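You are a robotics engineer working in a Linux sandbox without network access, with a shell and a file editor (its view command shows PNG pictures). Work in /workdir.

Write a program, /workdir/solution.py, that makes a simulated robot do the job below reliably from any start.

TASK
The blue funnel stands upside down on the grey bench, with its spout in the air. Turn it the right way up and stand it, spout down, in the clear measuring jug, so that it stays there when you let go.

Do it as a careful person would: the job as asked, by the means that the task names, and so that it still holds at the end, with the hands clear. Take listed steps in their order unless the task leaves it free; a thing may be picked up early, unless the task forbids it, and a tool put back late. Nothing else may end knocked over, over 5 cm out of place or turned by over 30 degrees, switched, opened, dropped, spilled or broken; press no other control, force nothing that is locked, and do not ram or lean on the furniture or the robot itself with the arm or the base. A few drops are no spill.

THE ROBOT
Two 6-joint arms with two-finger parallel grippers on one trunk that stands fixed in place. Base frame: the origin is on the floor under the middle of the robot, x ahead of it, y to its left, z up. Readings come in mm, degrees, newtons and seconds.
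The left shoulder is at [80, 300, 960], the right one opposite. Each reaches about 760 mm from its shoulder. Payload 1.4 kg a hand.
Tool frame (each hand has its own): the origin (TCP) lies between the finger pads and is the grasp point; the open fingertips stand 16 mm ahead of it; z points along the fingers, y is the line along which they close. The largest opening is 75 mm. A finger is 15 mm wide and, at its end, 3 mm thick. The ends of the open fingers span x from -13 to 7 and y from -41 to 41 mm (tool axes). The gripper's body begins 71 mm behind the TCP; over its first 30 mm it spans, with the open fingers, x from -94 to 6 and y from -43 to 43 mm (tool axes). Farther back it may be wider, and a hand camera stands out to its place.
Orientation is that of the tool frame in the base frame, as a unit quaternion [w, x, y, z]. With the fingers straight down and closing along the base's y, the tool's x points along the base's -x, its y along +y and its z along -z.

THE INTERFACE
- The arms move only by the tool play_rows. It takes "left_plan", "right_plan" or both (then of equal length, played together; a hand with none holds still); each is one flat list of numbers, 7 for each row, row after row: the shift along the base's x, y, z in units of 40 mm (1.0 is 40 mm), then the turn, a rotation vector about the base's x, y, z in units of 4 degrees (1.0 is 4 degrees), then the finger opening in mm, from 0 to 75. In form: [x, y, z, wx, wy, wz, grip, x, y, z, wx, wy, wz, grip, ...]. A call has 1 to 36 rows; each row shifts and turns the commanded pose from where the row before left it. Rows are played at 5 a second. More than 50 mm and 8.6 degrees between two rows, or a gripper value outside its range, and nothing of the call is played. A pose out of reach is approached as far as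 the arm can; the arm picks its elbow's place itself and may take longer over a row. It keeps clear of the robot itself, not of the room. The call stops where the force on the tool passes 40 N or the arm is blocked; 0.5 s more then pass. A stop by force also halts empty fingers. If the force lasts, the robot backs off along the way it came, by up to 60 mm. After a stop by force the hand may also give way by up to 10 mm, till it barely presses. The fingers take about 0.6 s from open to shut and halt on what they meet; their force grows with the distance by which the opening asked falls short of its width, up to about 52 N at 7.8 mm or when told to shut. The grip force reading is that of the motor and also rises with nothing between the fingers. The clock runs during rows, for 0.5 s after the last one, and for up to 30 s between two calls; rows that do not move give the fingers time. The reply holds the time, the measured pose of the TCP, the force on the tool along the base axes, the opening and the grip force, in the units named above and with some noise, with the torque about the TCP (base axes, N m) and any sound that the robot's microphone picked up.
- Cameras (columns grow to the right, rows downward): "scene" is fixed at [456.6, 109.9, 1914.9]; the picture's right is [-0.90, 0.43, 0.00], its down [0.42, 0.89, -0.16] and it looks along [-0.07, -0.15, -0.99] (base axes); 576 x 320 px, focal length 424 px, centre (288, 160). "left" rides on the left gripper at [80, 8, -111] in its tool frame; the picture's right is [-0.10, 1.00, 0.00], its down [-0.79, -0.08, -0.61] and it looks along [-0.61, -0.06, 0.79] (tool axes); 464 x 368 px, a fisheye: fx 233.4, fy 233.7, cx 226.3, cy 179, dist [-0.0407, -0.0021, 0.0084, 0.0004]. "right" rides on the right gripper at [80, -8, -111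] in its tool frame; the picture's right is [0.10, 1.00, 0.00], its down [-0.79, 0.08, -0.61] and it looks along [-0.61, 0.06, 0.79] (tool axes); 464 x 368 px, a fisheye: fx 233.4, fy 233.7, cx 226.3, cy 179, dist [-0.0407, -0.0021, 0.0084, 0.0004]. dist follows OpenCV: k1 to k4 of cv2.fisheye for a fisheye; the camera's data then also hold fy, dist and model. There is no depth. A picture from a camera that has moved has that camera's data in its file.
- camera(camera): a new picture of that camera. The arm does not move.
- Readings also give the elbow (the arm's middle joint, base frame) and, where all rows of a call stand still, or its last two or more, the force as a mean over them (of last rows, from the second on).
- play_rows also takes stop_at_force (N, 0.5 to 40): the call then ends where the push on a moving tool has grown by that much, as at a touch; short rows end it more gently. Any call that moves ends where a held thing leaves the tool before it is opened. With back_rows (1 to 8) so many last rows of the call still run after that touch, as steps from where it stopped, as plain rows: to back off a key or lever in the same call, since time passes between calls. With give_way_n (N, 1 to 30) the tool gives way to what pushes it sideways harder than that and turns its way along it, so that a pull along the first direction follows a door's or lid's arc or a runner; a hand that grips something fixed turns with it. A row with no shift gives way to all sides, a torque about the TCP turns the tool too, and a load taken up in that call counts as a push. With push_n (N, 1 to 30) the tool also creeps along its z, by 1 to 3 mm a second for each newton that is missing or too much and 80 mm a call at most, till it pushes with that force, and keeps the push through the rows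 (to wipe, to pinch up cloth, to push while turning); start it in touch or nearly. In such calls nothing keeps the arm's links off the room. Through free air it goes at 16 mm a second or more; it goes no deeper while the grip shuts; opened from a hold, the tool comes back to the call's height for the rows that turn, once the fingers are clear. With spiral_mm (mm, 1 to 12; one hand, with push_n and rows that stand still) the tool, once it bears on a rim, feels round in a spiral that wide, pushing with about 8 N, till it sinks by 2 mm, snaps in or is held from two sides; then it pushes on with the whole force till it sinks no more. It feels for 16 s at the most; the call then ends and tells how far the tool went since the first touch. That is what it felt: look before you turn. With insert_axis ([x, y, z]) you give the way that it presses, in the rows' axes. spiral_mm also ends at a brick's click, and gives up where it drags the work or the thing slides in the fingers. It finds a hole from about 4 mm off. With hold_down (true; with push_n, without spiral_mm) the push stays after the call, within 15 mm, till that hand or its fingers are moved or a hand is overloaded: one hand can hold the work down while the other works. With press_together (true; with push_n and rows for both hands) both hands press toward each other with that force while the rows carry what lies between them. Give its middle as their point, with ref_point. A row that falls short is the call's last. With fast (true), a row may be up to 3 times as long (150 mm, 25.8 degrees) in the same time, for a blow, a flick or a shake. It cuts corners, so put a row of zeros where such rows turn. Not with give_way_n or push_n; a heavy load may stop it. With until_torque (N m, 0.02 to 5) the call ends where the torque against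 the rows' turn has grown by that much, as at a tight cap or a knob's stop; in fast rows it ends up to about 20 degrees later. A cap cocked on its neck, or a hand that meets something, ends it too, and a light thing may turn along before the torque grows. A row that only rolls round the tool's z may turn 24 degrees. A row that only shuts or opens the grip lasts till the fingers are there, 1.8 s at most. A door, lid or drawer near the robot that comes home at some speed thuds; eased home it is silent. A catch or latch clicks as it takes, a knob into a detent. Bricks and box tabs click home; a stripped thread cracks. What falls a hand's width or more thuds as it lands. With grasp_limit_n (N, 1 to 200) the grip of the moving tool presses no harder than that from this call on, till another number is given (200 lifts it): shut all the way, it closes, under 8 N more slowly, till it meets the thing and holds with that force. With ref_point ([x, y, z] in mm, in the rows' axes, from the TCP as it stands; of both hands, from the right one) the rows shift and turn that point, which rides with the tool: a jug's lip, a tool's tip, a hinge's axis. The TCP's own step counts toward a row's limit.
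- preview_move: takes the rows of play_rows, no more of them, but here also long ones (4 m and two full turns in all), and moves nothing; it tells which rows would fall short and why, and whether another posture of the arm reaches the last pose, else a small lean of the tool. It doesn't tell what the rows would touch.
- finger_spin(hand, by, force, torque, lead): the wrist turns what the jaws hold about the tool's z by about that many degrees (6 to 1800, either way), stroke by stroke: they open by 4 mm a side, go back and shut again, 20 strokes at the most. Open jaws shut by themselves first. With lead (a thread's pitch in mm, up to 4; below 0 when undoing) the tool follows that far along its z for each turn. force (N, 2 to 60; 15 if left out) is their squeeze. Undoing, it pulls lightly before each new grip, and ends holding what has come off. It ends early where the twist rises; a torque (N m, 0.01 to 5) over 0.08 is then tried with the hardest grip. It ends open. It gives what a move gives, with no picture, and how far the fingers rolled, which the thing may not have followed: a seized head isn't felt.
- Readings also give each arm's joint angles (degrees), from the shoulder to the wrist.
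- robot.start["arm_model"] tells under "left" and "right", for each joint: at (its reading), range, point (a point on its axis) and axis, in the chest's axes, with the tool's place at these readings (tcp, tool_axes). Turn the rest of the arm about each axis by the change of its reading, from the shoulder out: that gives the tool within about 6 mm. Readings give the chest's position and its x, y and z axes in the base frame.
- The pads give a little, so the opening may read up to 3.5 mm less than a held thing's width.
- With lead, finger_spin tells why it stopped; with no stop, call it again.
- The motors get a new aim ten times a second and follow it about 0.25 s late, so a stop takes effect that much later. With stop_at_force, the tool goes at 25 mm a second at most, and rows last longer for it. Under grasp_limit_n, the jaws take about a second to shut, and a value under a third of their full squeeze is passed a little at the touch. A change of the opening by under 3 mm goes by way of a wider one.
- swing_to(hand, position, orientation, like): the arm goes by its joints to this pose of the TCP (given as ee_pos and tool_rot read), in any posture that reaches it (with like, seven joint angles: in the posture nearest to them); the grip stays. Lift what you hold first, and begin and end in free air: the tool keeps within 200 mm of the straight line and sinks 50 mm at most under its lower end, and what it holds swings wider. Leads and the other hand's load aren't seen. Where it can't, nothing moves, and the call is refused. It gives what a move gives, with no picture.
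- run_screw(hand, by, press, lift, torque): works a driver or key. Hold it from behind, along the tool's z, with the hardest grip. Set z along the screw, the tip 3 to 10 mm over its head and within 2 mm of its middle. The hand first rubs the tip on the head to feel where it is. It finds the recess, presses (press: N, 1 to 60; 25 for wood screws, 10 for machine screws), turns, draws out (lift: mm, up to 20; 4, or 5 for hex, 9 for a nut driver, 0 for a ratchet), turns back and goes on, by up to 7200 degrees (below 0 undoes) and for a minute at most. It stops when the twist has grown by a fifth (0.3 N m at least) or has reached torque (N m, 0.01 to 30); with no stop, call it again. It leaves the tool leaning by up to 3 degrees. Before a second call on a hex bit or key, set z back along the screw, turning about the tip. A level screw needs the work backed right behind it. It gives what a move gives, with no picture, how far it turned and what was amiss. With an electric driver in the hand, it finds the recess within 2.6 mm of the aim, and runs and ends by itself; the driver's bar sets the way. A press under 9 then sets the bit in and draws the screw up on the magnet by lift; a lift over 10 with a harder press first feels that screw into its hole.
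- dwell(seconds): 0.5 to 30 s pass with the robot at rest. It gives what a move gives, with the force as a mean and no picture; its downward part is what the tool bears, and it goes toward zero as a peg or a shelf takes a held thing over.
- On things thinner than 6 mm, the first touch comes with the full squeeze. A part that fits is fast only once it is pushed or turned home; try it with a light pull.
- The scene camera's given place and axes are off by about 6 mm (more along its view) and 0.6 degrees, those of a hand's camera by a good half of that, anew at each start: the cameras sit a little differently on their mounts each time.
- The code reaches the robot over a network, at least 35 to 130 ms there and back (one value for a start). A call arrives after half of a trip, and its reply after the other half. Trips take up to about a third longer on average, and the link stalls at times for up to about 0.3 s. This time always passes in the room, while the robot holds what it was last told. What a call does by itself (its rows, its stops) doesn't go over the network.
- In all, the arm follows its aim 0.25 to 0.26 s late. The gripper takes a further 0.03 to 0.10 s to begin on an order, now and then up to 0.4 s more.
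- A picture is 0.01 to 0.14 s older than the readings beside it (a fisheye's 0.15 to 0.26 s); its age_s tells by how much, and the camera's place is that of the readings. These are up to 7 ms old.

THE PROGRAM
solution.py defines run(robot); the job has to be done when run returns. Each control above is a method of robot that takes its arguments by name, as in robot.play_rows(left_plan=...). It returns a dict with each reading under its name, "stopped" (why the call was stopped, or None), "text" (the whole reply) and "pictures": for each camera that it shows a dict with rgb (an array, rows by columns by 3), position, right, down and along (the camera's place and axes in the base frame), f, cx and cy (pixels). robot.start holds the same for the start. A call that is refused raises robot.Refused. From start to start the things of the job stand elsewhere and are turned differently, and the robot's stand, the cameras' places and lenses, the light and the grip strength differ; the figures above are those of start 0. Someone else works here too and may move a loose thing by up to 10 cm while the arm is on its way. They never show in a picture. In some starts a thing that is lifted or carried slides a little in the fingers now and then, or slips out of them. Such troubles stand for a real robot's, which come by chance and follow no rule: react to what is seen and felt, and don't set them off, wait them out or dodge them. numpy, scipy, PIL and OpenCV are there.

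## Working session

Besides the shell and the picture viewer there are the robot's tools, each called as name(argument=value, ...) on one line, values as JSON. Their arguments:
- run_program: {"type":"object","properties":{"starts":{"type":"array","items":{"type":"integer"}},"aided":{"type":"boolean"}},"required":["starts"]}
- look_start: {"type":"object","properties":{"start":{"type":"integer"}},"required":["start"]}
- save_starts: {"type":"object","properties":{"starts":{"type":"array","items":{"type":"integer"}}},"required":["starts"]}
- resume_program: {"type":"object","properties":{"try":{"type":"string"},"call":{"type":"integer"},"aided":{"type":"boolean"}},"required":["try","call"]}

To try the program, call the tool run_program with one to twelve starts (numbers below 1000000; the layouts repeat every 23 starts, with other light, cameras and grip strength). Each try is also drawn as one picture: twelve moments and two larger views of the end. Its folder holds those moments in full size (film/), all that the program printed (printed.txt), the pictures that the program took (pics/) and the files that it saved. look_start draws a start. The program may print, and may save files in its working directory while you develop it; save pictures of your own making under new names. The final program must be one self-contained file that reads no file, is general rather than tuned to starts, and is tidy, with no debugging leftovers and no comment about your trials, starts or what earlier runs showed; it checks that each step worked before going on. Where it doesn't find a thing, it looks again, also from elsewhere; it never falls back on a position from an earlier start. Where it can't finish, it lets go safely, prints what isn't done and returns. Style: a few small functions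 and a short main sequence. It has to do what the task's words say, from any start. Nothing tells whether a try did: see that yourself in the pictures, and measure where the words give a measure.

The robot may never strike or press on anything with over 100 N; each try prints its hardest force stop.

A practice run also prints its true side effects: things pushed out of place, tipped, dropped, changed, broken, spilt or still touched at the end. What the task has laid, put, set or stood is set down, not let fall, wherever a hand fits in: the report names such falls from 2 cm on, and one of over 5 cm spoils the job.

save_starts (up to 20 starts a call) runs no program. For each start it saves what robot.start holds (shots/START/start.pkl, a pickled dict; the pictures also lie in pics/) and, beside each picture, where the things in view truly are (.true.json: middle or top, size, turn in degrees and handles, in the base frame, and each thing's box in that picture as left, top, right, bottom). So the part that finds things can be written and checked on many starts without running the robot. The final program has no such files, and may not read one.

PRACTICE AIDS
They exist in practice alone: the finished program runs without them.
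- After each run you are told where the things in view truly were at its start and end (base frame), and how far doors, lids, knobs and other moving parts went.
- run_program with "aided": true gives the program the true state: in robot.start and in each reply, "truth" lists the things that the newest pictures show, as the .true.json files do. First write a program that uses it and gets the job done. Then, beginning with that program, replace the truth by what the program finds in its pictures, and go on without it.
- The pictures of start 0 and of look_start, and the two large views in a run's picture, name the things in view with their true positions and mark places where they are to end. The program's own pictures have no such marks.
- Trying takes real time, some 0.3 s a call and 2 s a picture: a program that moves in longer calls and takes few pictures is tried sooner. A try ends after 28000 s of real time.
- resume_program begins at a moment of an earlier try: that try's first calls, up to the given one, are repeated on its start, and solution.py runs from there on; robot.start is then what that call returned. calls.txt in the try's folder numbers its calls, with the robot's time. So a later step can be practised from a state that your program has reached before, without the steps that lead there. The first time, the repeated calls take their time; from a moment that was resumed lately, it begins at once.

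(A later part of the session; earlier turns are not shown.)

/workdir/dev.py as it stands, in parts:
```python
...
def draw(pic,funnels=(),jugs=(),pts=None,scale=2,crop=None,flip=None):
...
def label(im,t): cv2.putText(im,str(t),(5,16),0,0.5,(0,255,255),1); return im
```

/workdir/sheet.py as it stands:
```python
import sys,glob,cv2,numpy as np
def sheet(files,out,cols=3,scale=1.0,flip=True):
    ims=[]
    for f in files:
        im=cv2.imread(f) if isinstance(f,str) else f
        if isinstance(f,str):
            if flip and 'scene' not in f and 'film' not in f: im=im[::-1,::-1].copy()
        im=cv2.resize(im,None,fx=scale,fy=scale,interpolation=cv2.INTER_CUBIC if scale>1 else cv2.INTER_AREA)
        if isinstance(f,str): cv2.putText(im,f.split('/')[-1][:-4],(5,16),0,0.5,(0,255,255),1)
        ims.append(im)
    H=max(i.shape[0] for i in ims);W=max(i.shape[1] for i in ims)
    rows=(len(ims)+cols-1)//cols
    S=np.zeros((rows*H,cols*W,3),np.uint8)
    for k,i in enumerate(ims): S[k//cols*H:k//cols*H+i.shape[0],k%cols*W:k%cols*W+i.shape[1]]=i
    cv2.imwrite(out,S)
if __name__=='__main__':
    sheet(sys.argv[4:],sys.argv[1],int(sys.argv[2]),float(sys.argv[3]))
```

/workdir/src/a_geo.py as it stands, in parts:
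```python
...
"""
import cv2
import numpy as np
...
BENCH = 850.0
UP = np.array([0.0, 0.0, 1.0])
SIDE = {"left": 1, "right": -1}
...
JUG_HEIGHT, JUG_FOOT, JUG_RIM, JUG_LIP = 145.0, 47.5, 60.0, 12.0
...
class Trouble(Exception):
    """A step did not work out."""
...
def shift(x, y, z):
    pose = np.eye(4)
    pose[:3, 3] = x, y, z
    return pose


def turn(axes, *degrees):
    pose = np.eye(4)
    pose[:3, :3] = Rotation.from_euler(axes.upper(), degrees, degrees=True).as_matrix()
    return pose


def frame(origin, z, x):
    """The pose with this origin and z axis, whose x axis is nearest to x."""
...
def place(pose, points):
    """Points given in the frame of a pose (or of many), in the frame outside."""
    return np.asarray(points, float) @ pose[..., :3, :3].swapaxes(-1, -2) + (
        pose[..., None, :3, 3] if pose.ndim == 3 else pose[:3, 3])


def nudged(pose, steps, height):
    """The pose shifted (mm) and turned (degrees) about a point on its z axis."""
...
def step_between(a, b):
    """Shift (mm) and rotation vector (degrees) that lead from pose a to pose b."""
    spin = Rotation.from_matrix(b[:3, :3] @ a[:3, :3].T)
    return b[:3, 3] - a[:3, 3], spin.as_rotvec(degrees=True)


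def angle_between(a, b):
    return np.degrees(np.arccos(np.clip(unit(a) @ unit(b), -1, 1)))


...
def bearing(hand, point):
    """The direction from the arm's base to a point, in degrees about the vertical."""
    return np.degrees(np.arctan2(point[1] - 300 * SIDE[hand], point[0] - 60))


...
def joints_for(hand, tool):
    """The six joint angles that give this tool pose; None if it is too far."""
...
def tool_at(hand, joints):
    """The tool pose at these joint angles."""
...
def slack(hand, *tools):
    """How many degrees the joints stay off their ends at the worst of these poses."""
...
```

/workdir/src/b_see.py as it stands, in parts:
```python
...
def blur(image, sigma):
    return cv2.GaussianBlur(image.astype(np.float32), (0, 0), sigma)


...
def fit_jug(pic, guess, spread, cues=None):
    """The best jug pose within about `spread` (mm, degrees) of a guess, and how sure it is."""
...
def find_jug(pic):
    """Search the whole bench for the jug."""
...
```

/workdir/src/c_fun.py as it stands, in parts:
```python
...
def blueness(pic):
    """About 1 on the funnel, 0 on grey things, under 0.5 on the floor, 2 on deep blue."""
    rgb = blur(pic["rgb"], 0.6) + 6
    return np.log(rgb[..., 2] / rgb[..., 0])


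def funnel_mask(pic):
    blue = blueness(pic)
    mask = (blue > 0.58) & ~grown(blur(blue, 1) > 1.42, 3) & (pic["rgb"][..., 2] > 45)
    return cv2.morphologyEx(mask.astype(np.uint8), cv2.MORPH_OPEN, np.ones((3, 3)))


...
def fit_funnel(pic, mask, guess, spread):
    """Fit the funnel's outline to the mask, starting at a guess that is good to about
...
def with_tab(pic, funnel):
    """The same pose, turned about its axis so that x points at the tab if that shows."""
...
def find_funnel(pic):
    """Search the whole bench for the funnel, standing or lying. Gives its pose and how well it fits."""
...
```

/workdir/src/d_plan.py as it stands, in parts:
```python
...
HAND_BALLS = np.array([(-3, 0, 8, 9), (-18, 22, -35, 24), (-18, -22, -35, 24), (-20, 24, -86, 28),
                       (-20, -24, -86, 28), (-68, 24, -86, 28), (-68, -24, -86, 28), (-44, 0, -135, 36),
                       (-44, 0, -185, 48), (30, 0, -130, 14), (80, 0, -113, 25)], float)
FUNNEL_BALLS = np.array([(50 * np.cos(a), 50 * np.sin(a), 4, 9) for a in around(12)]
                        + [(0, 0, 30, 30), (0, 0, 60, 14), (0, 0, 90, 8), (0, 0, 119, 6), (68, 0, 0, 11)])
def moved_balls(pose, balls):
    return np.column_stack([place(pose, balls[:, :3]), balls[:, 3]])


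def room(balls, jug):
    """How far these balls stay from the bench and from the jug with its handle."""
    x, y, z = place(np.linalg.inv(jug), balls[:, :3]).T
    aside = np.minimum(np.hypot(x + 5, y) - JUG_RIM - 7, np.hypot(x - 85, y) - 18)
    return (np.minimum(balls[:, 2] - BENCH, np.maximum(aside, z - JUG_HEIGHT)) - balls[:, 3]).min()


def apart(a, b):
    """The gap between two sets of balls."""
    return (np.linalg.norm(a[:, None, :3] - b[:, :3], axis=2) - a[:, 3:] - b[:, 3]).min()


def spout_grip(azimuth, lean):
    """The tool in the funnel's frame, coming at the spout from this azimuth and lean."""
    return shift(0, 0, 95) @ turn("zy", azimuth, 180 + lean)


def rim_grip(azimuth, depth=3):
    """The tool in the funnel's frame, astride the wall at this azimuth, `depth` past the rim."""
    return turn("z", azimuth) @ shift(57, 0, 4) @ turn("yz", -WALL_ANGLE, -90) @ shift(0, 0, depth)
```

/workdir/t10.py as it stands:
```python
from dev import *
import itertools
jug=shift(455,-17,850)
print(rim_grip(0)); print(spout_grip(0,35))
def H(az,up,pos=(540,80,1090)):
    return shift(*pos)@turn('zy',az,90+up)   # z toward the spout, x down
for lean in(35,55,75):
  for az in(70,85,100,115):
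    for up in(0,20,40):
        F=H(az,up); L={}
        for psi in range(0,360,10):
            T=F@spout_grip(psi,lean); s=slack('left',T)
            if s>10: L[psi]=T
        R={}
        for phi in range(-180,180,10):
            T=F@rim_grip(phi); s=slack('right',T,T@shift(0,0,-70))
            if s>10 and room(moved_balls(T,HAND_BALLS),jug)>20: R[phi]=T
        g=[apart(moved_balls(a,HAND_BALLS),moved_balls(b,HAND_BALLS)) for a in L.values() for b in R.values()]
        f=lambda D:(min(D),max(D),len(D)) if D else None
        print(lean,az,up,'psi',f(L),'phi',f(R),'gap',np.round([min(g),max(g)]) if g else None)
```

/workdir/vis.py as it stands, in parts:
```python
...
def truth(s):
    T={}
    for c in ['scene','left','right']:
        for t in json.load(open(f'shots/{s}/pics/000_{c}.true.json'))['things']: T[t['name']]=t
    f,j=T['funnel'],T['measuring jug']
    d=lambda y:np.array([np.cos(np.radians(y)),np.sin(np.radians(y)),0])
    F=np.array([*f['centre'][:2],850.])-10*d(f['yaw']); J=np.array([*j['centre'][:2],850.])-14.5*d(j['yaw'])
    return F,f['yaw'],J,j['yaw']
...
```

```bash
cd /workdir; cat >> src/d_plan.py <<'E'

def joint_path(hand, start, goal, rise=0.0):
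    """Tool poses from start to goal by the joints, arched up by `rise`; None if out of reach."""
    first, last = joints_for(hand, start), joints_for(hand, goal)
    if first is None or last is None:
        return None
    middle = joints_for(hand, shift(0, 0, rise) @ tool_at(hand, (first + last) / 2))
    if middle is None:
        return None
    arch = middle - (first + last) / 2
    return [tool_at(hand, first + s * (last - first) + 4 * s * (1 - s) * arch) for s in np.linspace(0, 1, 25)]


def plan_pick(hand, funnel, jug):
    """The best way to take the funnel by its spout: the tool in the funnel's frame."""
    def merit(grip):
        tool = funnel @ grip
        before = tool @ shift(0, 0, -60)
        reach = slack(hand, tool, before, shift(0, 0, 50) @ tool)
        if reach < 5:
            return reach - 100
        clear = min(room(moved_balls(pose, HAND_BALLS), jug) for pose in (tool, before))
        twist = np.abs(joints_for(hand, tool)[4:] - [90, 0]).sum()
        return min(reach, 20) + min(clear, 20) - 0.1 * twist - 0.3 * angle_between(grip[:3, 2], -UP)

    grip = max((spout_grip(azimuth, lean) for azimuth in range(0, 360, 10) for lean in (35, 45, 55, 65, 75)), key=merit)
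    if merit(grip) < -50:
        raise Trouble("the funnel is out of reach")
    return grip


def rim_merit(funnel, azimuth, other_hand):
    """How well the right hand can take the held-out funnel at this azimuth from its tab."""
    tool = funnel @ rim_grip(azimuth)
    poses = tool, tool @ shift(0, 0, -70)
    balls = np.vstack([moved_balls(pose, HAND_BALLS) for pose in poses])
    over_jug = (balls[:, 2] - balls[:, 3]).min() - BENCH - JUG_HEIGHT
    off_tab = abs((azimuth + 180) % 360 - 180) - 35
    return min(slack("right", *poses), over_jug, off_tab, apart(balls, moved_balls(other_hand, HAND_BALLS)) - 10)


def plan_hand_over(held):
    """Where the left hand should hold out the funnel, and at which azimuth to take its rim."""
    options = []
    for heading, tilt, spin in product((85, 100), (10, 30), range(60, 200, 20)):
        grip = np.linalg.inv(held)
        facing = spin - np.degrees(np.arctan2(-grip[1, 2], -grip[0, 2]))
        funnel = shift(520, 70, 1110) @ turn("zyz", heading, 90 + tilt, facing)
        reach = slack("left", funnel @ grip, funnel @ grip @ shift(0, 0, -70))
        if reach > 5:
            options += [(min(reach, rim_merit(funnel, azimuth - facing, funnel @ grip)), funnel, azimuth - facing)
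                        for azimuth in range(30, 150, 10)]
    if not options:
        raise Trouble("no way to hand the funnel over")
    return max(options, key=lambda option: option[0])[1:]


def over_jug(jug, held, heading, stage):
    """The tool pose at a stage of the way into the jug, for a hand that points along `heading`."""
    back, height, tilt = stage
    grip = np.linalg.inv(held)
    toward_hand = turn("z", heading + 180)[:3, 0]
    mouth = frame(place(jug, [0, 0, JUG_HEIGHT]), jug[:3, 2], toward_hand)
    spin = -np.degrees(np.arctan2(grip[1, 3], grip[0, 3]))
    return mouth @ shift(back, 0, height) @ turn("yxz", tilt, 180, spin) @ grip

E
sed -i 's/^import cv2$/from itertools import product\n\nimport cv2/' src/a_geo.py
cat > src/e_arm.py <<'E'

# ------------------------------------------------------------------ moving

class Arms:
    """The robot with its latest readings."""

    def __init__(self, robot):
        self.robot = robot
        self.reading = robot.start
        self.opening = {hand: 75.0 for hand in SIDE}

    def tool(self, hand):
        w, x, y, z = self.reading[hand + "_tool_rot"]
        pose = shift(*self.reading[hand + "_ee_pos"])
        pose[:3, :3] = Rotation.from_quat([x, y, z, w]).as_matrix()
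        return pose

    def look(self, camera):
        return self.robot.camera(camera=camera)["pictures"][camera]

    def play(self, hand, steps):
        """Play steps of (shift, turn); the last rows stand still so that the hand settles."""
        rows = [[*(move / 40), *(spin / 4), self.opening[hand]] for move, spin in steps]
        rows += [[0] * 6 + [self.opening[hand]]] * 2
        for k in range(0, len(rows), 36):
            self.reading = self.robot.play_rows(**{hand + "_plan": np.ravel(rows[k:k + 36]).tolist()})
            if self.reading["stopped"]:
                raise Trouble(f"the {hand} hand was stopped: {self.reading['stopped']}")

    def grip(self, hand, opening):
        self.opening[hand] = opening
        self.play(hand, [(np.zeros(3), np.zeros(3))] * 3)

    def follow(self, hand, path, speed):
        """Go along a path of poses at about `speed` mm/s, easing in and out."""
        steps = np.array([np.r_[step_between(a, b)] for a, b in zip(path, path[1:])])
        effort = np.maximum(np.linalg.norm(steps[:, :3], axis=1), 4 * np.linalg.norm(steps[:, 3:], axis=1))
        count = int(np.ceil(effort.max() * len(steps) / (speed / 5))) + 1
        marks = (1 - np.cos(np.linspace(0, np.pi, count + 1))) / 2 * len(steps)
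        index = np.minimum(marks.astype(int), len(steps) - 1)
        poses = [nudged(path[k], steps[k] * (mark - k), 0) for k, mark in zip(index, marks)]
        self.play(hand, [step_between(a, b) for a, b in zip(poses, poses[1:])])

    def go(self, hand, goal, speed=60):
        """A short straight move, made good where the soft joints fall short."""
        if slack(hand, goal) < 0:
            raise Trouble(f"the {hand} hand cannot reach there")
        for _ in range(3):
            self.follow(hand, [self.tool(hand), goal], speed)
            move, spin = step_between(self.tool(hand), goal)
            if np.linalg.norm(move) < 2 and np.linalg.norm(spin) < 1.5:
                break

    def travel(self, hand, goal, jug, held=None, speed=130):
        """A long move by the joints, arched as far as needed to clear the bench and the jug."""
        balls = HAND_BALLS if held is None else np.vstack([HAND_BALLS, moved_balls(held, FUNNEL_BALLS)])

        def clearance(path):
            rooms = [room(moved_balls(pose, balls), jug) for pose in path]
            return min(min(rooms) - min(rooms[0], rooms[-1], 35), 0) + min(slack(hand, *path[3:-3]), 0)

        paths = [joint_path(hand, self.tool(hand), goal, rise) for rise in (0, 25, 50, 80, 120)]
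        if paths[0] is None:
            raise Trouble(f"the {hand} hand cannot reach there")
        self.follow(hand, max(filter(None, paths), key=clearance), speed)

E
cat > src/f_steps.py <<'E'

# --------------------------------------------------------------- the steps

NO_JUG = shift(5000, 0, BENCH)
ROUGH = np.array([25, 25, 25, 4, 4, 4])
FINE = np.array([8, 8, 8, 2, 2, 2])
# On the way into the jug: the funnel's mouth (back toward the hand, above the jug's rim) and its tilt.
HOVER, ENTER, SEAT = (40, 140, 35), (10, 55, 12), (0, 9, -6)


def parked(hand):
    return shift(270, 390 * SIDE[hand], 1020) @ turn("y", 150)


def see_funnel(arms, hand, guess, spread):
    pic = arms.look(hand)
    funnel, fit = fit_funnel(pic, funnel_mask(pic), guess, spread)
    if fit < 0.3:
        raise Trouble(f"the {hand} camera does not show the funnel")
    return funnel, pic


def in_hand(arms, hand, held):
    funnel, pic = see_funnel(arms, hand, arms.tool(hand) @ held, FINE)
    return np.linalg.inv(arms.tool(hand)) @ funnel


def survey(arms):
    for hand in SIDE:
        arms.travel(hand, parked(hand), NO_JUG)
    pic = arms.look("scene")
    funnel, fit = find_funnel(pic)
    jug, sure = find_jug(pic)
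    return with_tab(pic, funnel)[0], jug


def lookout(hand, point):
    """A tool pose from which the hand's camera sees the things around this point."""
    poses = [shift(*point) @ turn("zy", bearing(hand, point), slope) @ shift(-distance, 0, 0)
             @ turn("y", 110) @ shift(-80, 0, 111) for distance, slope in ((265, 35), (300, 28), (350, 22))]
    return next((pose for pose in poses if slack(hand, pose) > 8), poses[-1])


def pick_by_spout(arms, funnel, jug):
    hand = "left"
    for _ in range(3):
        arms.travel(hand, lookout(hand, place(funnel, [0, 0, 50])), jug)
        pic = arms.look(hand)
        mask = funnel_mask(pic)
        seen, fit = fit_funnel(pic, mask, funnel, ROUGH)
        if fit < 0.6:
            seen = find_funnel(pic)[0]
            seen, fit = fit_funnel(pic, mask, frame(seen[:3, 3], seen[:3, 2], funnel[:3, 0]), ROUGH)
        moved = np.linalg.norm(seen[:3, 3] - funnel[:3, 3])
        funnel = seen
        if moved < 45:
            break
    tabbed, score = with_tab(pic, funnel)
    if score > 0.5:
        funnel = tabbed
    grip = plan_pick(hand, funnel, jug)
    arms.go(hand, funnel @ grip @ shift(0, 0, -50))
    funnel, _ = see_funnel(arms, hand, funnel, FINE)
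    arms.opening[hand] = 50
    arms.go(hand, funnel @ grip)
    arms.grip(hand, 0)
    if arms.reading[hand + "_opening"] < 6:
        raise Trouble("the fingers missed the spout")
    arms.go(hand, shift(0, 0, 40) @ arms.tool(hand))
    return in_hand(arms, hand, np.linalg.inv(grip))


def hand_over(arms, held, jug):
    funnel, azimuth = plan_hand_over(held)
    arms.travel("left", funnel @ np.linalg.inv(held), jug, held)
    funnel = arms.tool("left") @ in_hand(arms, "left", held)
    arms.travel("right", funnel @ rim_grip(azimuth, -80), jug)
    funnel, pic = see_funnel(arms, "right", funnel, ROUGH)
    with_tab(pic, funnel)
    arms.go("right", funnel @ rim_grip(azimuth, -35))
    funnel, pic = see_funnel(arms, "right", funnel, FINE)
    arms.opening["right"] = 36
    arms.go("right", funnel @ rim_grip(azimuth), 40)
    arms.grip("right", 0)
    held = in_hand(arms, "right", np.linalg.inv(rim_grip(azimuth)))
    arms.look("left")
    arms.grip("left", 60)
    arms.go("left", arms.tool("left") @ shift(0, 0, -70))
    arms.travel("left", parked("left"), jug)
    return in_hand(arms, "right", held)


def set_into_jug(arms, held, jug):
    hand = "right"
    straight = bearing(hand, jug[:3, 3])
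    heading = max(straight + np.arange(-40, 41, 10), key=lambda h: min(20, slack(
        hand, *(over_jug(jug, held, h, stage) for stage in (HOVER, ENTER, SEAT)))) - 0.05 * abs(h - straight))
    arms.travel(hand, over_jug(jug, held, heading, HOVER), jug, held)
    for stage, spread in ((ENTER, [15, 15, 12, 3, 3, 6]), (SEAT, [4, 4, 4, 1, 1, 2])):
        funnel, pic = see_funnel(arms, hand, arms.tool(hand) @ held, FINE)
        held = np.linalg.inv(arms.tool(hand)) @ funnel
        jug, sure = fit_jug(pic, jug, np.array(spread))
        arms.go(hand, over_jug(jug, held, heading, stage), 40)
    arms.look(hand)
    watch(arms, jug)
    arms.grip(hand, 8)
    arms.look(hand)
    arms.look("left")
    arms.go(hand, arms.tool(hand) @ shift(0, 0, -45), 30)
    arms.look(hand)
    arms.look("left")
    arms.travel(hand, parked(hand), jug)
    arms.look("scene")


def watch(arms, jug):
    arms.travel("left", lookout("left", jug[:3, 3] + [-20, 60, 90]), jug)
    arms.look("left")


def run(robot):
    arms = Arms(robot)
    funnel, jug = survey(arms)
    held = pick_by_spout(arms, funnel, jug)
    held = hand_over(arms, held, jug)
    set_into_jug(arms, held, jug)
E
cat > src/z_debug.py <<'E'


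# ---- development only
import pickle as _pk, time as _time, traceback as _tb
np.set_printoptions(precision=1, suppress=True, linewidth=200)
_LOG = []; _PICS = []; _OUT = []
def _say(*a):
    _OUT.append(" ".join(str(x) for x in a))
def _pid(pic):
    for i, p in enumerate(_PICS):
        if p is pic: return i
    _PICS.append(pic); return len(_PICS) - 1
_depth = [0]
def _wrap(name):
    f = globals()[name]
    def g(pic, *a, **k):
        _depth[0] += 1; t = _time.process_time()
        try: r = f(pic, *a, **k)
        finally: _depth[0] -= 1
        if _depth[0] == 0:
            guess = next((x for x in a if getattr(x, "shape", None) == (4, 4)), None)
            _LOG.append(dict(fn=name, pic=_pid(pic), guess=guess, out=r, args=[x for x in a if getattr(x, "shape", None) == (6,)]))
            T = r[0] if isinstance(r, tuple) else r
            _say("  ", name, "pic", _pid(pic), T[:3, 3], np.round(T[:3, 2] * 100), *(("d", *step_between(guess, T)) if guess is not None else ()), "q", np.round(100 * np.array(r[1])) if isinstance(r, tuple) else "", "%.1fs" % (_time.process_time() - t))
        return r
    globals()[name] = g
for _n in ("fit_funnel", "find_funnel", "with_tab", "fit_jug", "find_jug"): _wrap(_n)
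class _Robot:
    def __init__(self, r): self.r = r; self.start = r.start; self.Refused = r.Refused; self.n = 0; self.last = r.start
    def __getattr__(self, name):
        def call(**k):
            out = getattr(self.r, name)(**k); self.n += 1
            if name == "camera":
                p = out["pictures"][k["camera"]]; p["name"] = k["camera"]; p["call"] = self.n; p["truth"] = out.get("truth")
                p["reading"] = {a: b for a, b in self.last.items() if a not in ("pictures", "text", "arm_model")}
                _say(self.n, "camera", k["camera"], "pic", _pid(p))
            elif "time" in out:
                self.last = out
                h = "left" if "left_plan" in k or k.get("hand") == "left" else "right"
                extra = [l for l in out["text"].split("\n") if not l.startswith(("time", "left_", "right_", "chest")) and "joints allow" not in l]
                _say(self.n, "t%.0f" % out["time"], h, len(k.get(h + "_plan", [])) // 7, np.array(out[h + "_ee_pos"]), "q", np.round(np.delete(out[h + "_joint angles"], 2)).astype(int), "F", np.round(out[h + "_contact_force"]).astype(int), "o", out[h + "_opening"], out[h + "_finger_force"], out["stopped"] or "", *extra)
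                if out["stopped"] or extra: print(self.n, h, out["stopped"], *extra)
            return out
        return call
_run = run
def run(robot):
    try:
        _run(_Robot(robot))
    except Exception:
        print(_tb.format_exc()[-700:])
    finally:
        _pk.dump((_LOG, _PICS), open("log.pkl", "wb")); open("trace.txt", "w").write("\n".join(_OUT) + "\n")
E
cat > build.sh <<'E'
cd /workdir
if [ "$1" = final ]; then cat src/[a-y]_*.py > solution.py; else cat src/[a-z]_*.py > solution.py; fi
python3 -c "import solution"
E
cat > show.py <<'E'
from dev import *
import sys
d=glob.glob(f'runs/{sys.argv[1]}*')[0]
LOG,PICS=pickle.load(open(d+'/log.pkl','rb'))
sel=[int(a) for a in sys.argv[2].split(',')] if len(sys.argv)>2 and sys.argv[2]!='all' else range(len(PICS))
sc=float(sys.argv[3]) if len(sys.argv)>3 else .4
ims=[]
for i in sel:
    p=PICS[i]; L=[l for l in LOG if l['pic']==i]
    F=[l['out'][0] for l in L if 'funnel' in l['fn'] or (l['fn']=='with_tab' and l['out'][1]>.5)][-1:]; J=[l['out'][0] for l in L if 'jug' in l['fn']][-1:]
    im=draw(p,F,J)
    if p['name']=='scene': im=cv2.resize(im,(928,516),interpolation=cv2.INTER_AREA)
    ims.append(label(cv2.resize(im,None,fx=sc,fy=sc,interpolation=cv2.INTER_AREA),f"{i} {p['name']}"))
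sheet(ims,'pics/a.png',min(len(ims),int(1900/928/sc)))
E
sh build.sh; cat > t11.py <<'E'
from dev import *
import time
for s in range(23):
    F,y,J,jy=truth(s); f=shift(*F)@turn('z',y); j=shift(*J)@turn('z',jy); t=time.time()
    g=plan_pick('left',f,j); lo=lookout('left',place(f,[0,0,50])); H,az=plan_hand_over(np.linalg.inv(g)); held=np.linalg.inv(rim_grip(az))
    b=bearing('right',J)
    sl=[[slack('right',over_jug(j,held,b+h,st)) for st in(HOVER,ENTER,SEAT)] for h in(-20,0,20)]
    print(s,round(angle_between(g[:3,2],-UP)),lo[:3,3].round(),round(slack('left',lo)),joints_for('left',H@g).round(),joints_for('right',H@rim_grip(az)).round(),round(rim_merit(H,az,H@g)),np.round(sl).astype(int).ravel(),round(time.time()-t,1))
print(joints_for('left',parked('left')))
E
python3 t11.py
```

```text
0 35 [ 411.  198. 1007.] 46 [  7.  -5. 125. -19.  48. -67.] [35. 15. 88.  3. 63. -5.] 48 [45 56 39 31 34 35 18 11 10] 0.1
1 35 [ 400.  190. 1007.] 46 [  3.  12.  85.  38.  33. -61.] [ 35.  12.  99. -12.  63. -10.] 26 [ 41  34 -90  30  32   9  20  13  10] 0.1
2 35 [ 418.  266. 1007.] 46 [  7.  -5. 125. -19.  48. -67.] [35. 15. 88.  3. 63. -5.] 48 [45 55 39 31 34 34 18 11 10] 0.1Traceback (most recent call last):
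  File "/workdir/t11.py", line 5, in <module>
    g=plan_pick('left',f,j); lo=lookout('left',place(f,[0,0,50])); H,az=plan_hand_over(np.linalg.inv(g)); held=np.linalg.inv(rim_grip(az))
  File "/workdir/src/d_plan.py", line 64, in plan_pick
    raise Trouble("the funnel is out of reach")
dev.Trouble: the funnel is out of reach
```

```bash
cd /workdir; sed -i 's/return shift(0, 0, 95) @ turn("zy", azimuth, 180 + lean)/return shift(0, 0, 95) @ turn("zyz", azimuth, 180 + lean, 180)/' src/d_plan.py; sed -i 's/def H(az,up,pos=(540,80,1090))/def H(az,up,pos=(520,70,1110))/; s/for az in(70,85,100,115)/for az in(85,100,115)/' t10.py; python3 t10.py | tail -27; python3 t11.py
```

```text
35 85 0 psi (70, 150, 9) phi (100, 140, 5) gap [76. 78.]
35 85 20 psi (150, 160, 2) phi (80, 120, 5) gap [76. 78.]
35 85 40 psi None phi (0, 100, 11) gap None
35 100 0 psi (70, 170, 11) phi (100, 130, 4) gap [76. 78.]
35 100 20 psi (190, 190, 1) phi (80, 110, 4) gap [74. 76.]
35 100 40 psi None phi (20, 100, 9) gap None
35 115 0 psi (60, 120, 7) phi (100, 120, 3) gap [76. 78.]
35 115 20 psi None phi (80, 110, 4) gap None
35 115 40 psi None phi (40, 100, 7) gap None
55 85 0 psi (70, 150, 9) phi (100, 140, 5) gap [62. 81.]
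55 85 20 psi (130, 160, 4) phi (80, 120, 5) gap [62. 80.]
55 85 40 psi (170, 170, 1) phi (0, 100, 11) gap [73. 79.]
55 100 0 psi (70, 160, 10) phi (100, 130, 4) gap [62. 81.]
55 100 20 psi (180, 180, 1) phi (80, 110, 4) gap [77. 79.]
55 100 40 psi (190, 190, 1) phi (20, 100, 9) gap [73. 77.]
55 115 0 psi (70, 110, 5) phi (100, 120, 3) gap [62. 81.]
55 115 20 psi None phi (80, 110, 4) gap None
55 115 40 psi None phi (40, 100, 7) gap None
75 85 0 psi (80, 150, 8) phi (100, 140, 5) gap [16. 78.]
75 85 20 psi (130, 160, 4) phi (80, 120, 5) gap [16. 80.]
75 85 40 psi (160, 170, 2) phi (0, 100, 11) gap [64. 80.]
75 100 0 psi (80, 150, 8) phi (100, 130, 4) gap [16. 77.]
75 100 20 psi None phi (80, 110, 4) gap None
75 100 40 psi (180, 180, 1) phi (20, 100, 9) gap [75. 80.]
75 115 0 psi (80, 100, 3) phi (100, 120, 3) gap [19. 67.]
75 115 20 psi (90, 90, 1) phi (80, 110, 4) gap [16. 39.]
75 115 40 psi None phi (40, 100, 7) gap None
0 35 [ 411.  198. 1007.] 46 [-4. 30. 79. 34. 21. 88.] [ 42.  12.  99. -13.  85.  -7.] 26 [45 56 39 31 34 35 18 11 10] 0.1
1 35 [ 400.  190. 1007.] 46 [-4. 30. 79. 34. 21. 88.] [ 42.  12.  99. -13.  85.  -7.] 26 [ 41  34 -90  30  32   9  20  13  10] 0.1
2 35 [ 418.  266. 1007.] 46 [-4. 30. 79. 34. 21. 88.] [ 42.  12.  99. -13.  85.  -7.] 26 [45 55 39 31 34 34 18 11 10] 0.1
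3 55 [ 563.  154. 1007.] 33 [-2. 20. 83. 36. 43. 92.] [42. 14. 89.  1. 84.  0.] 48 [41 52 19 30 32 33 19 12 10] 0.1
4 35 [ 416.  197. 1007.] 46 [-4. 30. 79. 34. 21. 88.] [39. 25. 61. 31. 81. 14.] 25 [45 56 39 31 34 34 18 11 10] 0.1
5 35 [ 393.  222. 1007.] 45 [-4. 30. 79. 34. 21. 88.] [ 42.  12.  99. -13.  85.  -7.] 26 [42 52 30 30 32 33 19 12 10] 0.1
6 35 [ 363.  145. 1007.] 45 [-4. 30. 79. 34. 21. 88.] [ 42.  12.  99. -13.  85.  -7.] 26 [43 57 40 32 35 35 17 11 10] 0.1
7 35 [ 461.  104. 1007.] 43 [-4. 30. 79. 34. 21. 88.] [ 42.  12.  99. -13.  85.  -7.] 26 [44 55 38 31 33 34 18 12 10] 0.1
8 35 [ 472.  226. 1007.] 45 [-4. 30. 79. 34. 21. 88.] [ 42.  12.  99. -13.  85.  -7.] 15 [43 53 33 31 33 33 19 12 10] 0.1
9 35 [ 443.  204. 1007.] 45 [-4. 30. 79. 34. 21. 88.] [ 42.  12.  99. -13.  85.  -7.] 26 [44 54 37 31 33 34 18 12 10] 0.1
10 35 [ 475.  253. 1007.] 45 [-4. 30. 79. 34. 21. 88.] [ 42.  12.  99. -13.  85.  -7.] 26 [44 54 36 31 33 34 19 12 10] 0.1
11 45 [ 553.  151. 1007.] 36 [-3. 24. 82. 35. 32. 90.] [ 42.  12.  99. -13.  85.  -7.] 26 [42 52 27 30 32 33 19 12 10] 0.1
12 45 [ 494.  124. 1007.] 42 [-3. 24. 82. 35. 32. 90.] [ 42.  12.  99. -13.  85.  -7.] 26 [ 41  30 -90  30  32  -6  20  13   9] 0.1
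13 35 [ 378.   77. 1007.] 46 [-4. 30. 79. 34. 21. 88.] [39. 25. 61. 31. 81. 14.] 15 [41 57 40 32 35 36 17 10  9] 0.1
14 35 [ 388.  193. 1007.] 45 [ -2.  13. 126. -53.  43. 107.] [34. 28. 56. 36. 63.  4.] 15 [44 55 38 31 33 34 18 12 10] 0.1
15 35 [ 442.  206. 1007.] 45 [-4. 30. 79. 34. 21. 88.] [ 42.  12.  99. -13.  85.  -7.] 26 [41 57 40 32 35 36 17 10  9] 0.1
16 35 [ 427.  160. 1007.] 45 [-4. 30. 79. 34. 21. 88.] [ 42.  12.  99. -13.  85.  -7.] 26 [43 54 35 31 33 34 19 12 10] 0.1
17 35 [ 388.  234. 1007.] 45 [-4. 30. 79. 34. 21. 88.] [ 42.  12.  99. -13.  85.  -7.] 26 [43 58 40 32 35 35 17 11 10] 0.1
18 35 [ 376.  230. 1007.] 45 [-4. 30. 79. 34. 21. 88.] [ 42.  12.  99. -13.  85.  -7.] 26 [42 52 25 30 32 33 19 12 10] 0.1
19 35 [ 393.  211. 1007.] 45 [-4. 30. 79. 34. 21. 88.] [ 42.  12.  99. -13.  85.  -7.] 26 [45 56 39 31 34 34 18 11 10] 0.1
20 35 [ 450.  144. 1007.] 45 [-4. 30. 79. 34. 21. 88.] [ 42.  12.  99. -13.  85.  -7.] 25 [42 53 31 30 32 33 19 12 10] 0.1
21 45 [ 485.  107. 1007.] 42 [-3. 24. 82. 35. 32. 90.] [ 42.  12.  99. -13.  85.  -7.] 26 [44 55 38 31 33 34 18 11 10] 0.1
22 35 [ 424.  154. 1007.] 46 [-4. 30. 79. 34. 21. 88.] [ 42.  12.  99. -13.  85.  -7.] 26 [45 56 40 31 34 35 18 11 10] 0.1
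[-28.62 -25.08 116.78  61.42  76.15 -25.29]
```

```bash
cd /workdir; sed -i 's/product((85, 100), (10, 30), range(60, 200, 20))/product((85, 100, 115), (0, 15), range(70, 180, 15))/; s/for lean in (35, 45, 55, 65, 75)/for lean in (40, 50, 60, 70, 80)/' src/d_plan.py; python3 t11.py | cut -c1-110 | head -16; sh build.sh
```

```text
0 40 [ 411.  198. 1007.] 46 [ -1.   7. 126. -47.  49.  89.] [ 33.  13.  97. -13.  60.   5.] 33 [45 56 39 31 34
1 40 [ 400.  190. 1007.] 46 [-3. 24. 78. 36. 34. 80.] [ 40.  12.  99. -15.  82.   7.] 33 [ 41  34 -90  30  32 
2 40 [ 418.  266. 1007.] 46 [ -1.   7. 126. -47.  49.  89.] [ 33.  13.  97. -13.  60.   5.] 33 [45 55 39 31 34
3 50 [ 563.  154. 1007.] 33 [-2. 18. 83. 33. 45. 84.] [39. 14. 89. -1. 79. 14.] 35 [41 52 19 30 32 33 19 12 10
4 40 [ 416.  197. 1007.] 46 [ -1.   7. 126. -47.  49.  89.] [ 33.  13.  97. -13.  60.   5.] 33 [45 56 39 31 34
5 40 [ 393.  222. 1007.] 45 [ -1.   7. 126. -47.  49.  89.] [ 33.  13.  97. -13.  60.   5.] 33 [42 52 30 30 32
6 40 [ 363.  145. 1007.] 45 [ -1.   7. 126. -47.  49.  89.] [ 33.  13.  97. -13.  60.   5.] 33 [43 57 40 32 35
7 40 [ 461.  104. 1007.] 43 [ -1.   7. 126. -47.  49.  89.] [ 33.  13.  97. -13.  60.   5.] 33 [44 55 38 31 33
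8 40 [ 472.  226. 1007.] 45 [ -4.  20. 110. -46.  31.  91.] [33. 35. 41. 44. 67. 31.] 19 [43 53 33 31 33 33 19
9 40 [ 443.  204. 1007.] 45 [ -1.   7. 126. -47.  49.  89.] [ 33.  13.  97. -13.  60.   5.] 33 [44 54 37 31 33
10 40 [ 475.  253. 1007.] 45 [ -1.   7. 126. -47.  49.  89.] [ 33.  13.  97. -13.  60.   5.] 33 [44 54 36 31 3
11 50 [ 553.  151. 1007.] 36 [-2. 18. 83. 33. 45. 84.] [39. 14. 89. -1. 79. 14.] 57 [42 52 27 30 32 33 19 12 1
12 40 [ 494.  124. 1007.] 42 [ -1.   7. 126. -47.  49.  89.] [ 33.  13.  97. -13.  60.   5.] 33 [ 41  30 -90  
13 40 [ 378.   77. 1007.] 46 [ -1.   7. 126. -47.  49.  89.] [ 33.  13.  97. -13.  60.   5.] 33 [41 57 40 32 3
14 40 [ 388.  193. 1007.] 45 [ -1.   7. 126. -47.  49.  89.] [31. 22. 71. 18. 56. 13.] 30 [44 55 38 31 33 34 1
15 40 [ 442.  206. 1007.] 45 [-3. 24. 78. 36. 34. 80.] [ 40.  12.  99. -15.  82.   7.] 33 [41 57 40 32 35 36 1
```

run_program(starts=[0], aided=true)

```text
start 0: the program ran to its end; ended at 26 s after 16 calls; force stops 0; side effects: funnel is still touched; picture: runs/005_start0/film.png
truly, at the start (base frame, mm): funnel middle [503.0, 179.0, 912.0], turned 37.0 degrees; measuring jug middle [495.0, -115.0, 922.0], turned 105.0 degrees; steel coupon middle [720.0, 260.0, 851.0], turned 174.0 degrees; steel coupon middle [740.0, 140.0, 851.0], turned -175.0 degrees
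truly, at the end (base frame, mm): funnel middle [501.0, 176.0, 951.0], turned 37.0 degrees; measuring jug middle [495.0, -115.0, 922.0], turned 105.0 degrees; steel coupon middle [720.0, 260.0, 851.0], turned 174.0 degrees; steel coupon middle [740.0, 140.0, 851.0], turned -175.0 degrees
p_between(a, b) for a, b in zip(poses, poses[1:])])
    ~~~~~~~~~^^^^^^^^^^^^^^^^^^^^^^^^^^^^^^^^^^^^^^^^^^^^^^^^^^^^^^^^^^^^^^
  File "solution.py", line 498, in play
    self.reading = self.robot.play_rows(**{hand + "_plan": np.ravel(rows[k:k + 36]).tolist()})
                   ~~~~~~~~~~~~~~~~~~~~^^^^^^^^^^^^^^^^^^^^^^^^^^^^^^^^^^^^^^^^^^^^^^^^^^^^^^^
  File "solution.py", line 696, in call
    out = getattr(self.r, name)(**k); self.n += 1
           ~~~~~~~~~~~~^^
Refused: row 8 steps farther than a row can; nothing moved
```

```bash
cd /workdir; sed -i 's/4 \* np.linalg.norm(steps\[:, 3:\], axis=1))/5.2 * np.linalg.norm(steps[:, 3:], axis=1))/' src/e_arm.py; sh build.sh
```

```text
(no output)
```

run_program(starts=[0], aided=true)

```text
start 0: the program ran to its end; ended at 42 s after 23 calls; force stops 0; side effects: funnel is still touched; picture: runs/006_start0/film.png
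truly, at the start (base frame, mm): funnel middle [503.0, 179.0, 912.0], turned 37.0 degrees; measuring jug middle [495.0, -115.0, 922.0], turned 105.0 degrees; steel coupon middle [720.0, 260.0, 851.0], turned 174.0 degrees; steel coupon middle [740.0, 140.0, 851.0], turned -175.0 degrees
truly, at the end (base frame, mm): funnel middle [523.0, 131.0, 1090.0], turned 15.0 degrees; measuring jug middle [495.0, -115.0, 922.0], turned 105.0 degrees; steel coupon middle [720.0, 260.0, 851.0], turned 174.0 degrees; steel coupon middle [740.0, 140.0, 851.0], turned -175.0 degrees
Traceback (most recent call last):
  File "solution.py", line 712, in run
    _run(_Robot(robot))
    ~~~~^^^^^^^^^^^^^^^
  File "solution.py", line 663, in run
    held = hand_over(arms, held, jug)
  File "solution.py", line 619, in hand_over
    funnel, pic = see_funnel(arms, "right", funnel, FINE)
                  ~~~~~~~~~~^^^^^^^^^^^^^^^^^^^^^^^^^^^^^
  File "solution.py", line 557, in see_funnel
    raise Trouble(f"the {hand} camera does not show the funnel")
<run_path>.Trouble: the right camera does not show the funnel
```

```bash
cd /workdir; cat runs/006*/trace.txt; python3 show.py 006 all .5
```

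```text
1 t3 left 14 [ 271.7  390.  1021.5] q [-28 -24 116  62  77 -25] F [3 0 1] o 75.0 0.1 
2 t7 right 14 [ 272.1 -392.  1020.9] q [-28 -25 116  61  77 -25] F [2 0 2] o 75.0 0.1 
3 camera scene pic 0
   find_funnel pic 0 [493.1 164.8 850. ] [  0.   0. 100.] q 86.0 0.8s
   find_jug pic 0 [ 495.2 -133.1  850. ] [  0.   0. 100.] q [80. 34.] 0.3s
   with_tab pic 0 [493.1 164.8 850. ] [  0.   0. 100.] d [0. 0. 0.] [ 0.  0. 40.] q 71.0 0.0s
4 t12 left 15 [ 404.4  192.7 1003.9] q [ 17  -2 106  42  89   0] F [-2  2 -2] o 75.0 0.1 
5 camera left pic 1
   fit_funnel pic 1 [511.2 158.6 860.5] [ -6.   2. 100.] d [18.1 -6.2 10.5] [-1.1 -3.3 -0.3] q 89.0 0.0s
   with_tab pic 1 [511.2 158.6 860.5] [ -6.   2. 100.] d [0. 0. 0.] [ 0.3 -0.1 -5. ] q 88.0 0.0s
6 t14 left 10 [474.4 169.  994.2] q [ 18   6 103  26  92   2] F [-1  1 -1] o 75.0 0.1 
7 t16 left 4 [474.5 169.2 993.7] q [ 18   6 103  26  92   2] F [-1  1  0] o 75.0 0.1 
8 t17 left 4 [473.3 169.5 991.6] q [ 18   6 103  27  92   2] F [-2  0  1] o 75.0 0.0 
9 camera left pic 2
   fit_funnel pic 2 [509.4 162.7 860. ] [ -1.   0. 100.] d [-1.8  4.1 -0.4] [ 1.   2.9 -0.7] q 92.0 0.1s
10 t19 left 8 [505.7 162.5 952. ] q [17 17 97 26 91  1] F [-4  1 -1] o 50.0 0.0 
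11 t20 left 4 [509.7 162.1 955.9] q [17 18 96 26 91  1] F [-4  1  0] o 50.0 0.1 
12 t22 left 5 [509.9 162.  955.8] q [17 18 96 26 91  1] F [-2  1 -1] o 12.5 51.9 
13 t24 left 7 [509.9 162.8 987.2] q [17 18 89 34 91  1] F [-2  1 -2] o 12.5 51.7 
14 t26 left 4 [510.1 162.3 993.2] q [17 17 88 35 91  1] F [ 0  0 -2] o 12.5 52.0 
15 t27 left 4 [510.9 161.  999.7] q [17 16 88 35 90  1] F [ 5 -2  1] o 12.5 51.4 
16 camera left pic 3
   fit_funnel pic 3 [508.1 161.4 900.9] [ -2.   1. 100.] d [-4.2  1.3 -3.8] [ 0.2 -0.1  0.6] q 94.0 0.1s
17 t33 left 27 [ 510.3  167.6 1109.9] q [ -1   7 125 -45  50  89] F [ 3 -1  0] o 12.5 51.7 
18 camera left pic 4
   fit_funnel pic 4 [ 545.4   61.7 1107.7] [-18.  98.   5.] d [20.4 -8.2 -1.1] [ 2.   0.2 -0.6] q 68.0 0.1s
19 t38 right 22 [ 453.8  -16.9 1128.4] q [ 22   2 109 -16  48   6] F [ 0 -1  1] o 75.0 0.1 
20 camera right pic 5
   fit_funnel pic 5 [ 540.5   80.9 1090.7] [-30.  95.   4.] d [ -4.9  19.3 -17. ] [ 0.2 -1.6  6.9] q 31.0 0.1s
   with_tab pic 5 [ 540.5   80.9 1090.7] [-30.  95.   4.] d [0. 0. 0.] [-1.5  4.8  0.2] q 100.0 0.0s
21 t41 right 9 [ 472.8   32.8 1097. ] q [ 26  15 102 -21  45   6] F [-4 -2 -1] o 75.0 0.1 
22 t42 right 4 [ 474.3   34.6 1103.3] q [ 26  15 101 -21  45   5] F [-3 -2 -2] o 75.0 0.0 
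23 camera right pic 6
   fit_funnel pic 6 [ 540.1   78.4 1093.5] [-29.  96.   4.] d [-0.4 -2.5  2.8] [-0.1 -0.  -0.5] q 23.0 0.0s
```

View /workdir/pics/a.png

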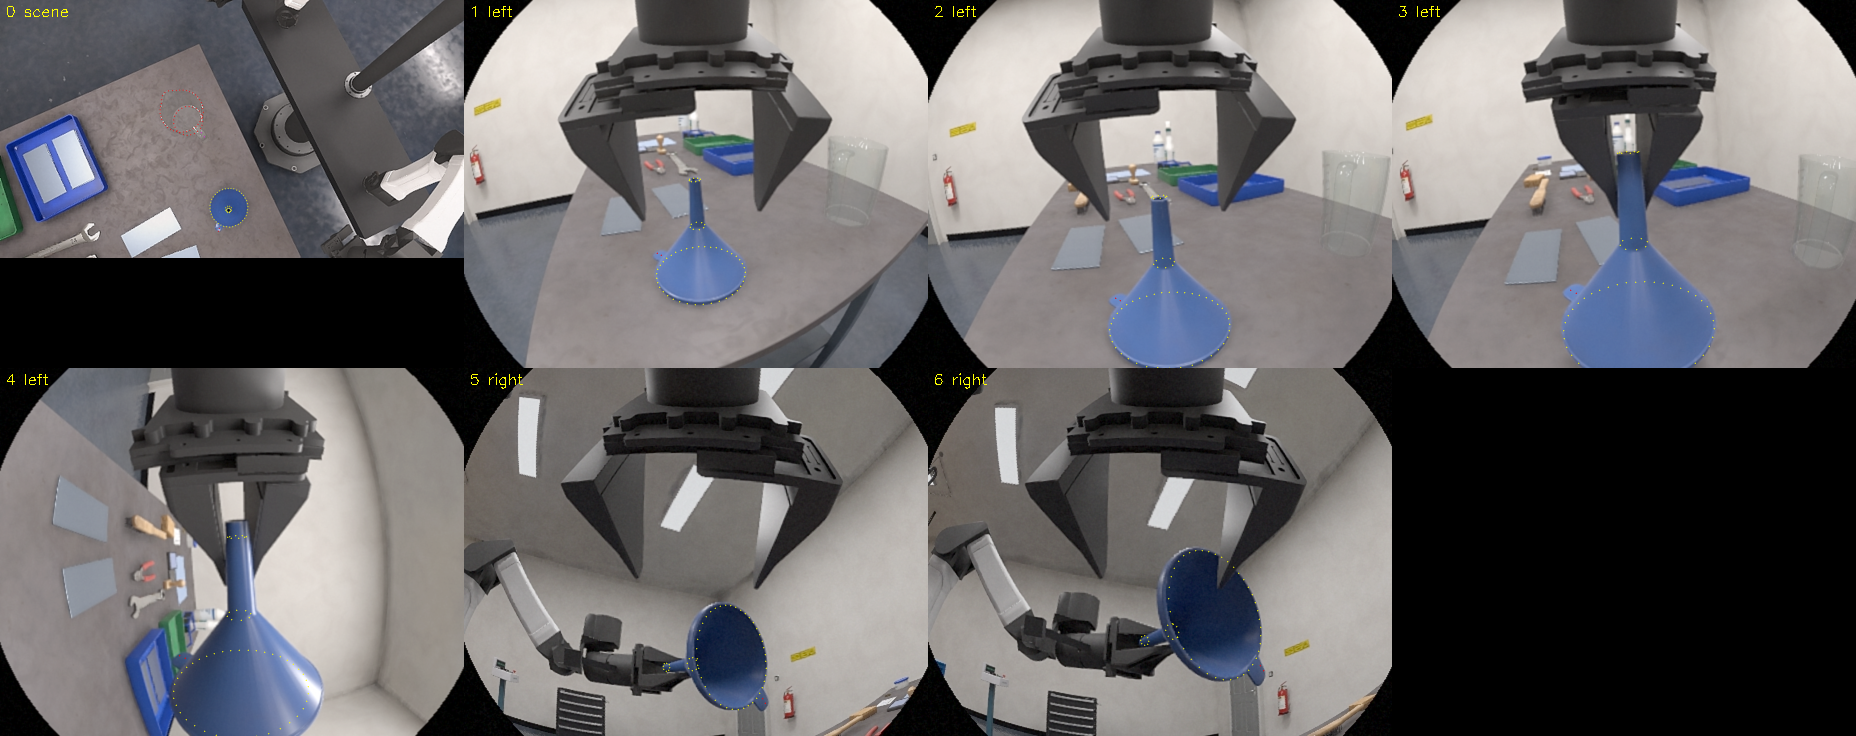

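```bash
cd /workdir; cat > t12.py <<'E'
from dev import *
LOG,PICS=pickle.load(open('runs/006_start0/log.pkl','rb'))
ims=[]
for i in(4,6):
    p=PICS[i]; rgb=blur(p['rgb'],.6)+6; b=blueness(p); g=np.log(rgb[...,2]/rgb[...,1])
    cm=lambda v:cv2.applyColorMap(np.clip(v*255,0,255).astype(np.uint8),cv2.COLORMAP_TURBO)
    for im in(p['rgb'][...,::-1],cm(b/2),cm(g/np.maximum(b,.3)),cv2.cvtColor(funnel_mask(p)*255,8)):
        ims.append(im[::-1,::-1][130:,60:370])
sheet(ims,'pics/a.png',4,1.5)
p=PICS[6];im=p['rgb'][::-1,::-1]
print([tuple(im[y,x].tolist()) for x,y in[(270,205),(280,240),(290,270),(300,295),(238,240),(250,275),(230,268)]])
p=PICS[4];im=p['rgb'][::-1,::-1]
print([tuple(im[y,x].tolist()) for x,y in[(145,290),(160,320),(140,275),(200,320),(290,310),(305,310),(237,160),(237,200)]])
E
python3 t12.py
```

```text
[(6, 14, 30), (8, 14, 32), (8, 17, 39), (42, 56, 94), (39, 49, 76), (37, 47, 71), (19, 32, 61)]
[(43, 67, 151), (87, 94, 123), (32, 43, 95), (23, 34, 60), (94, 115, 170), (245, 248, 255), (37, 54, 94), (35, 54, 96)]
```

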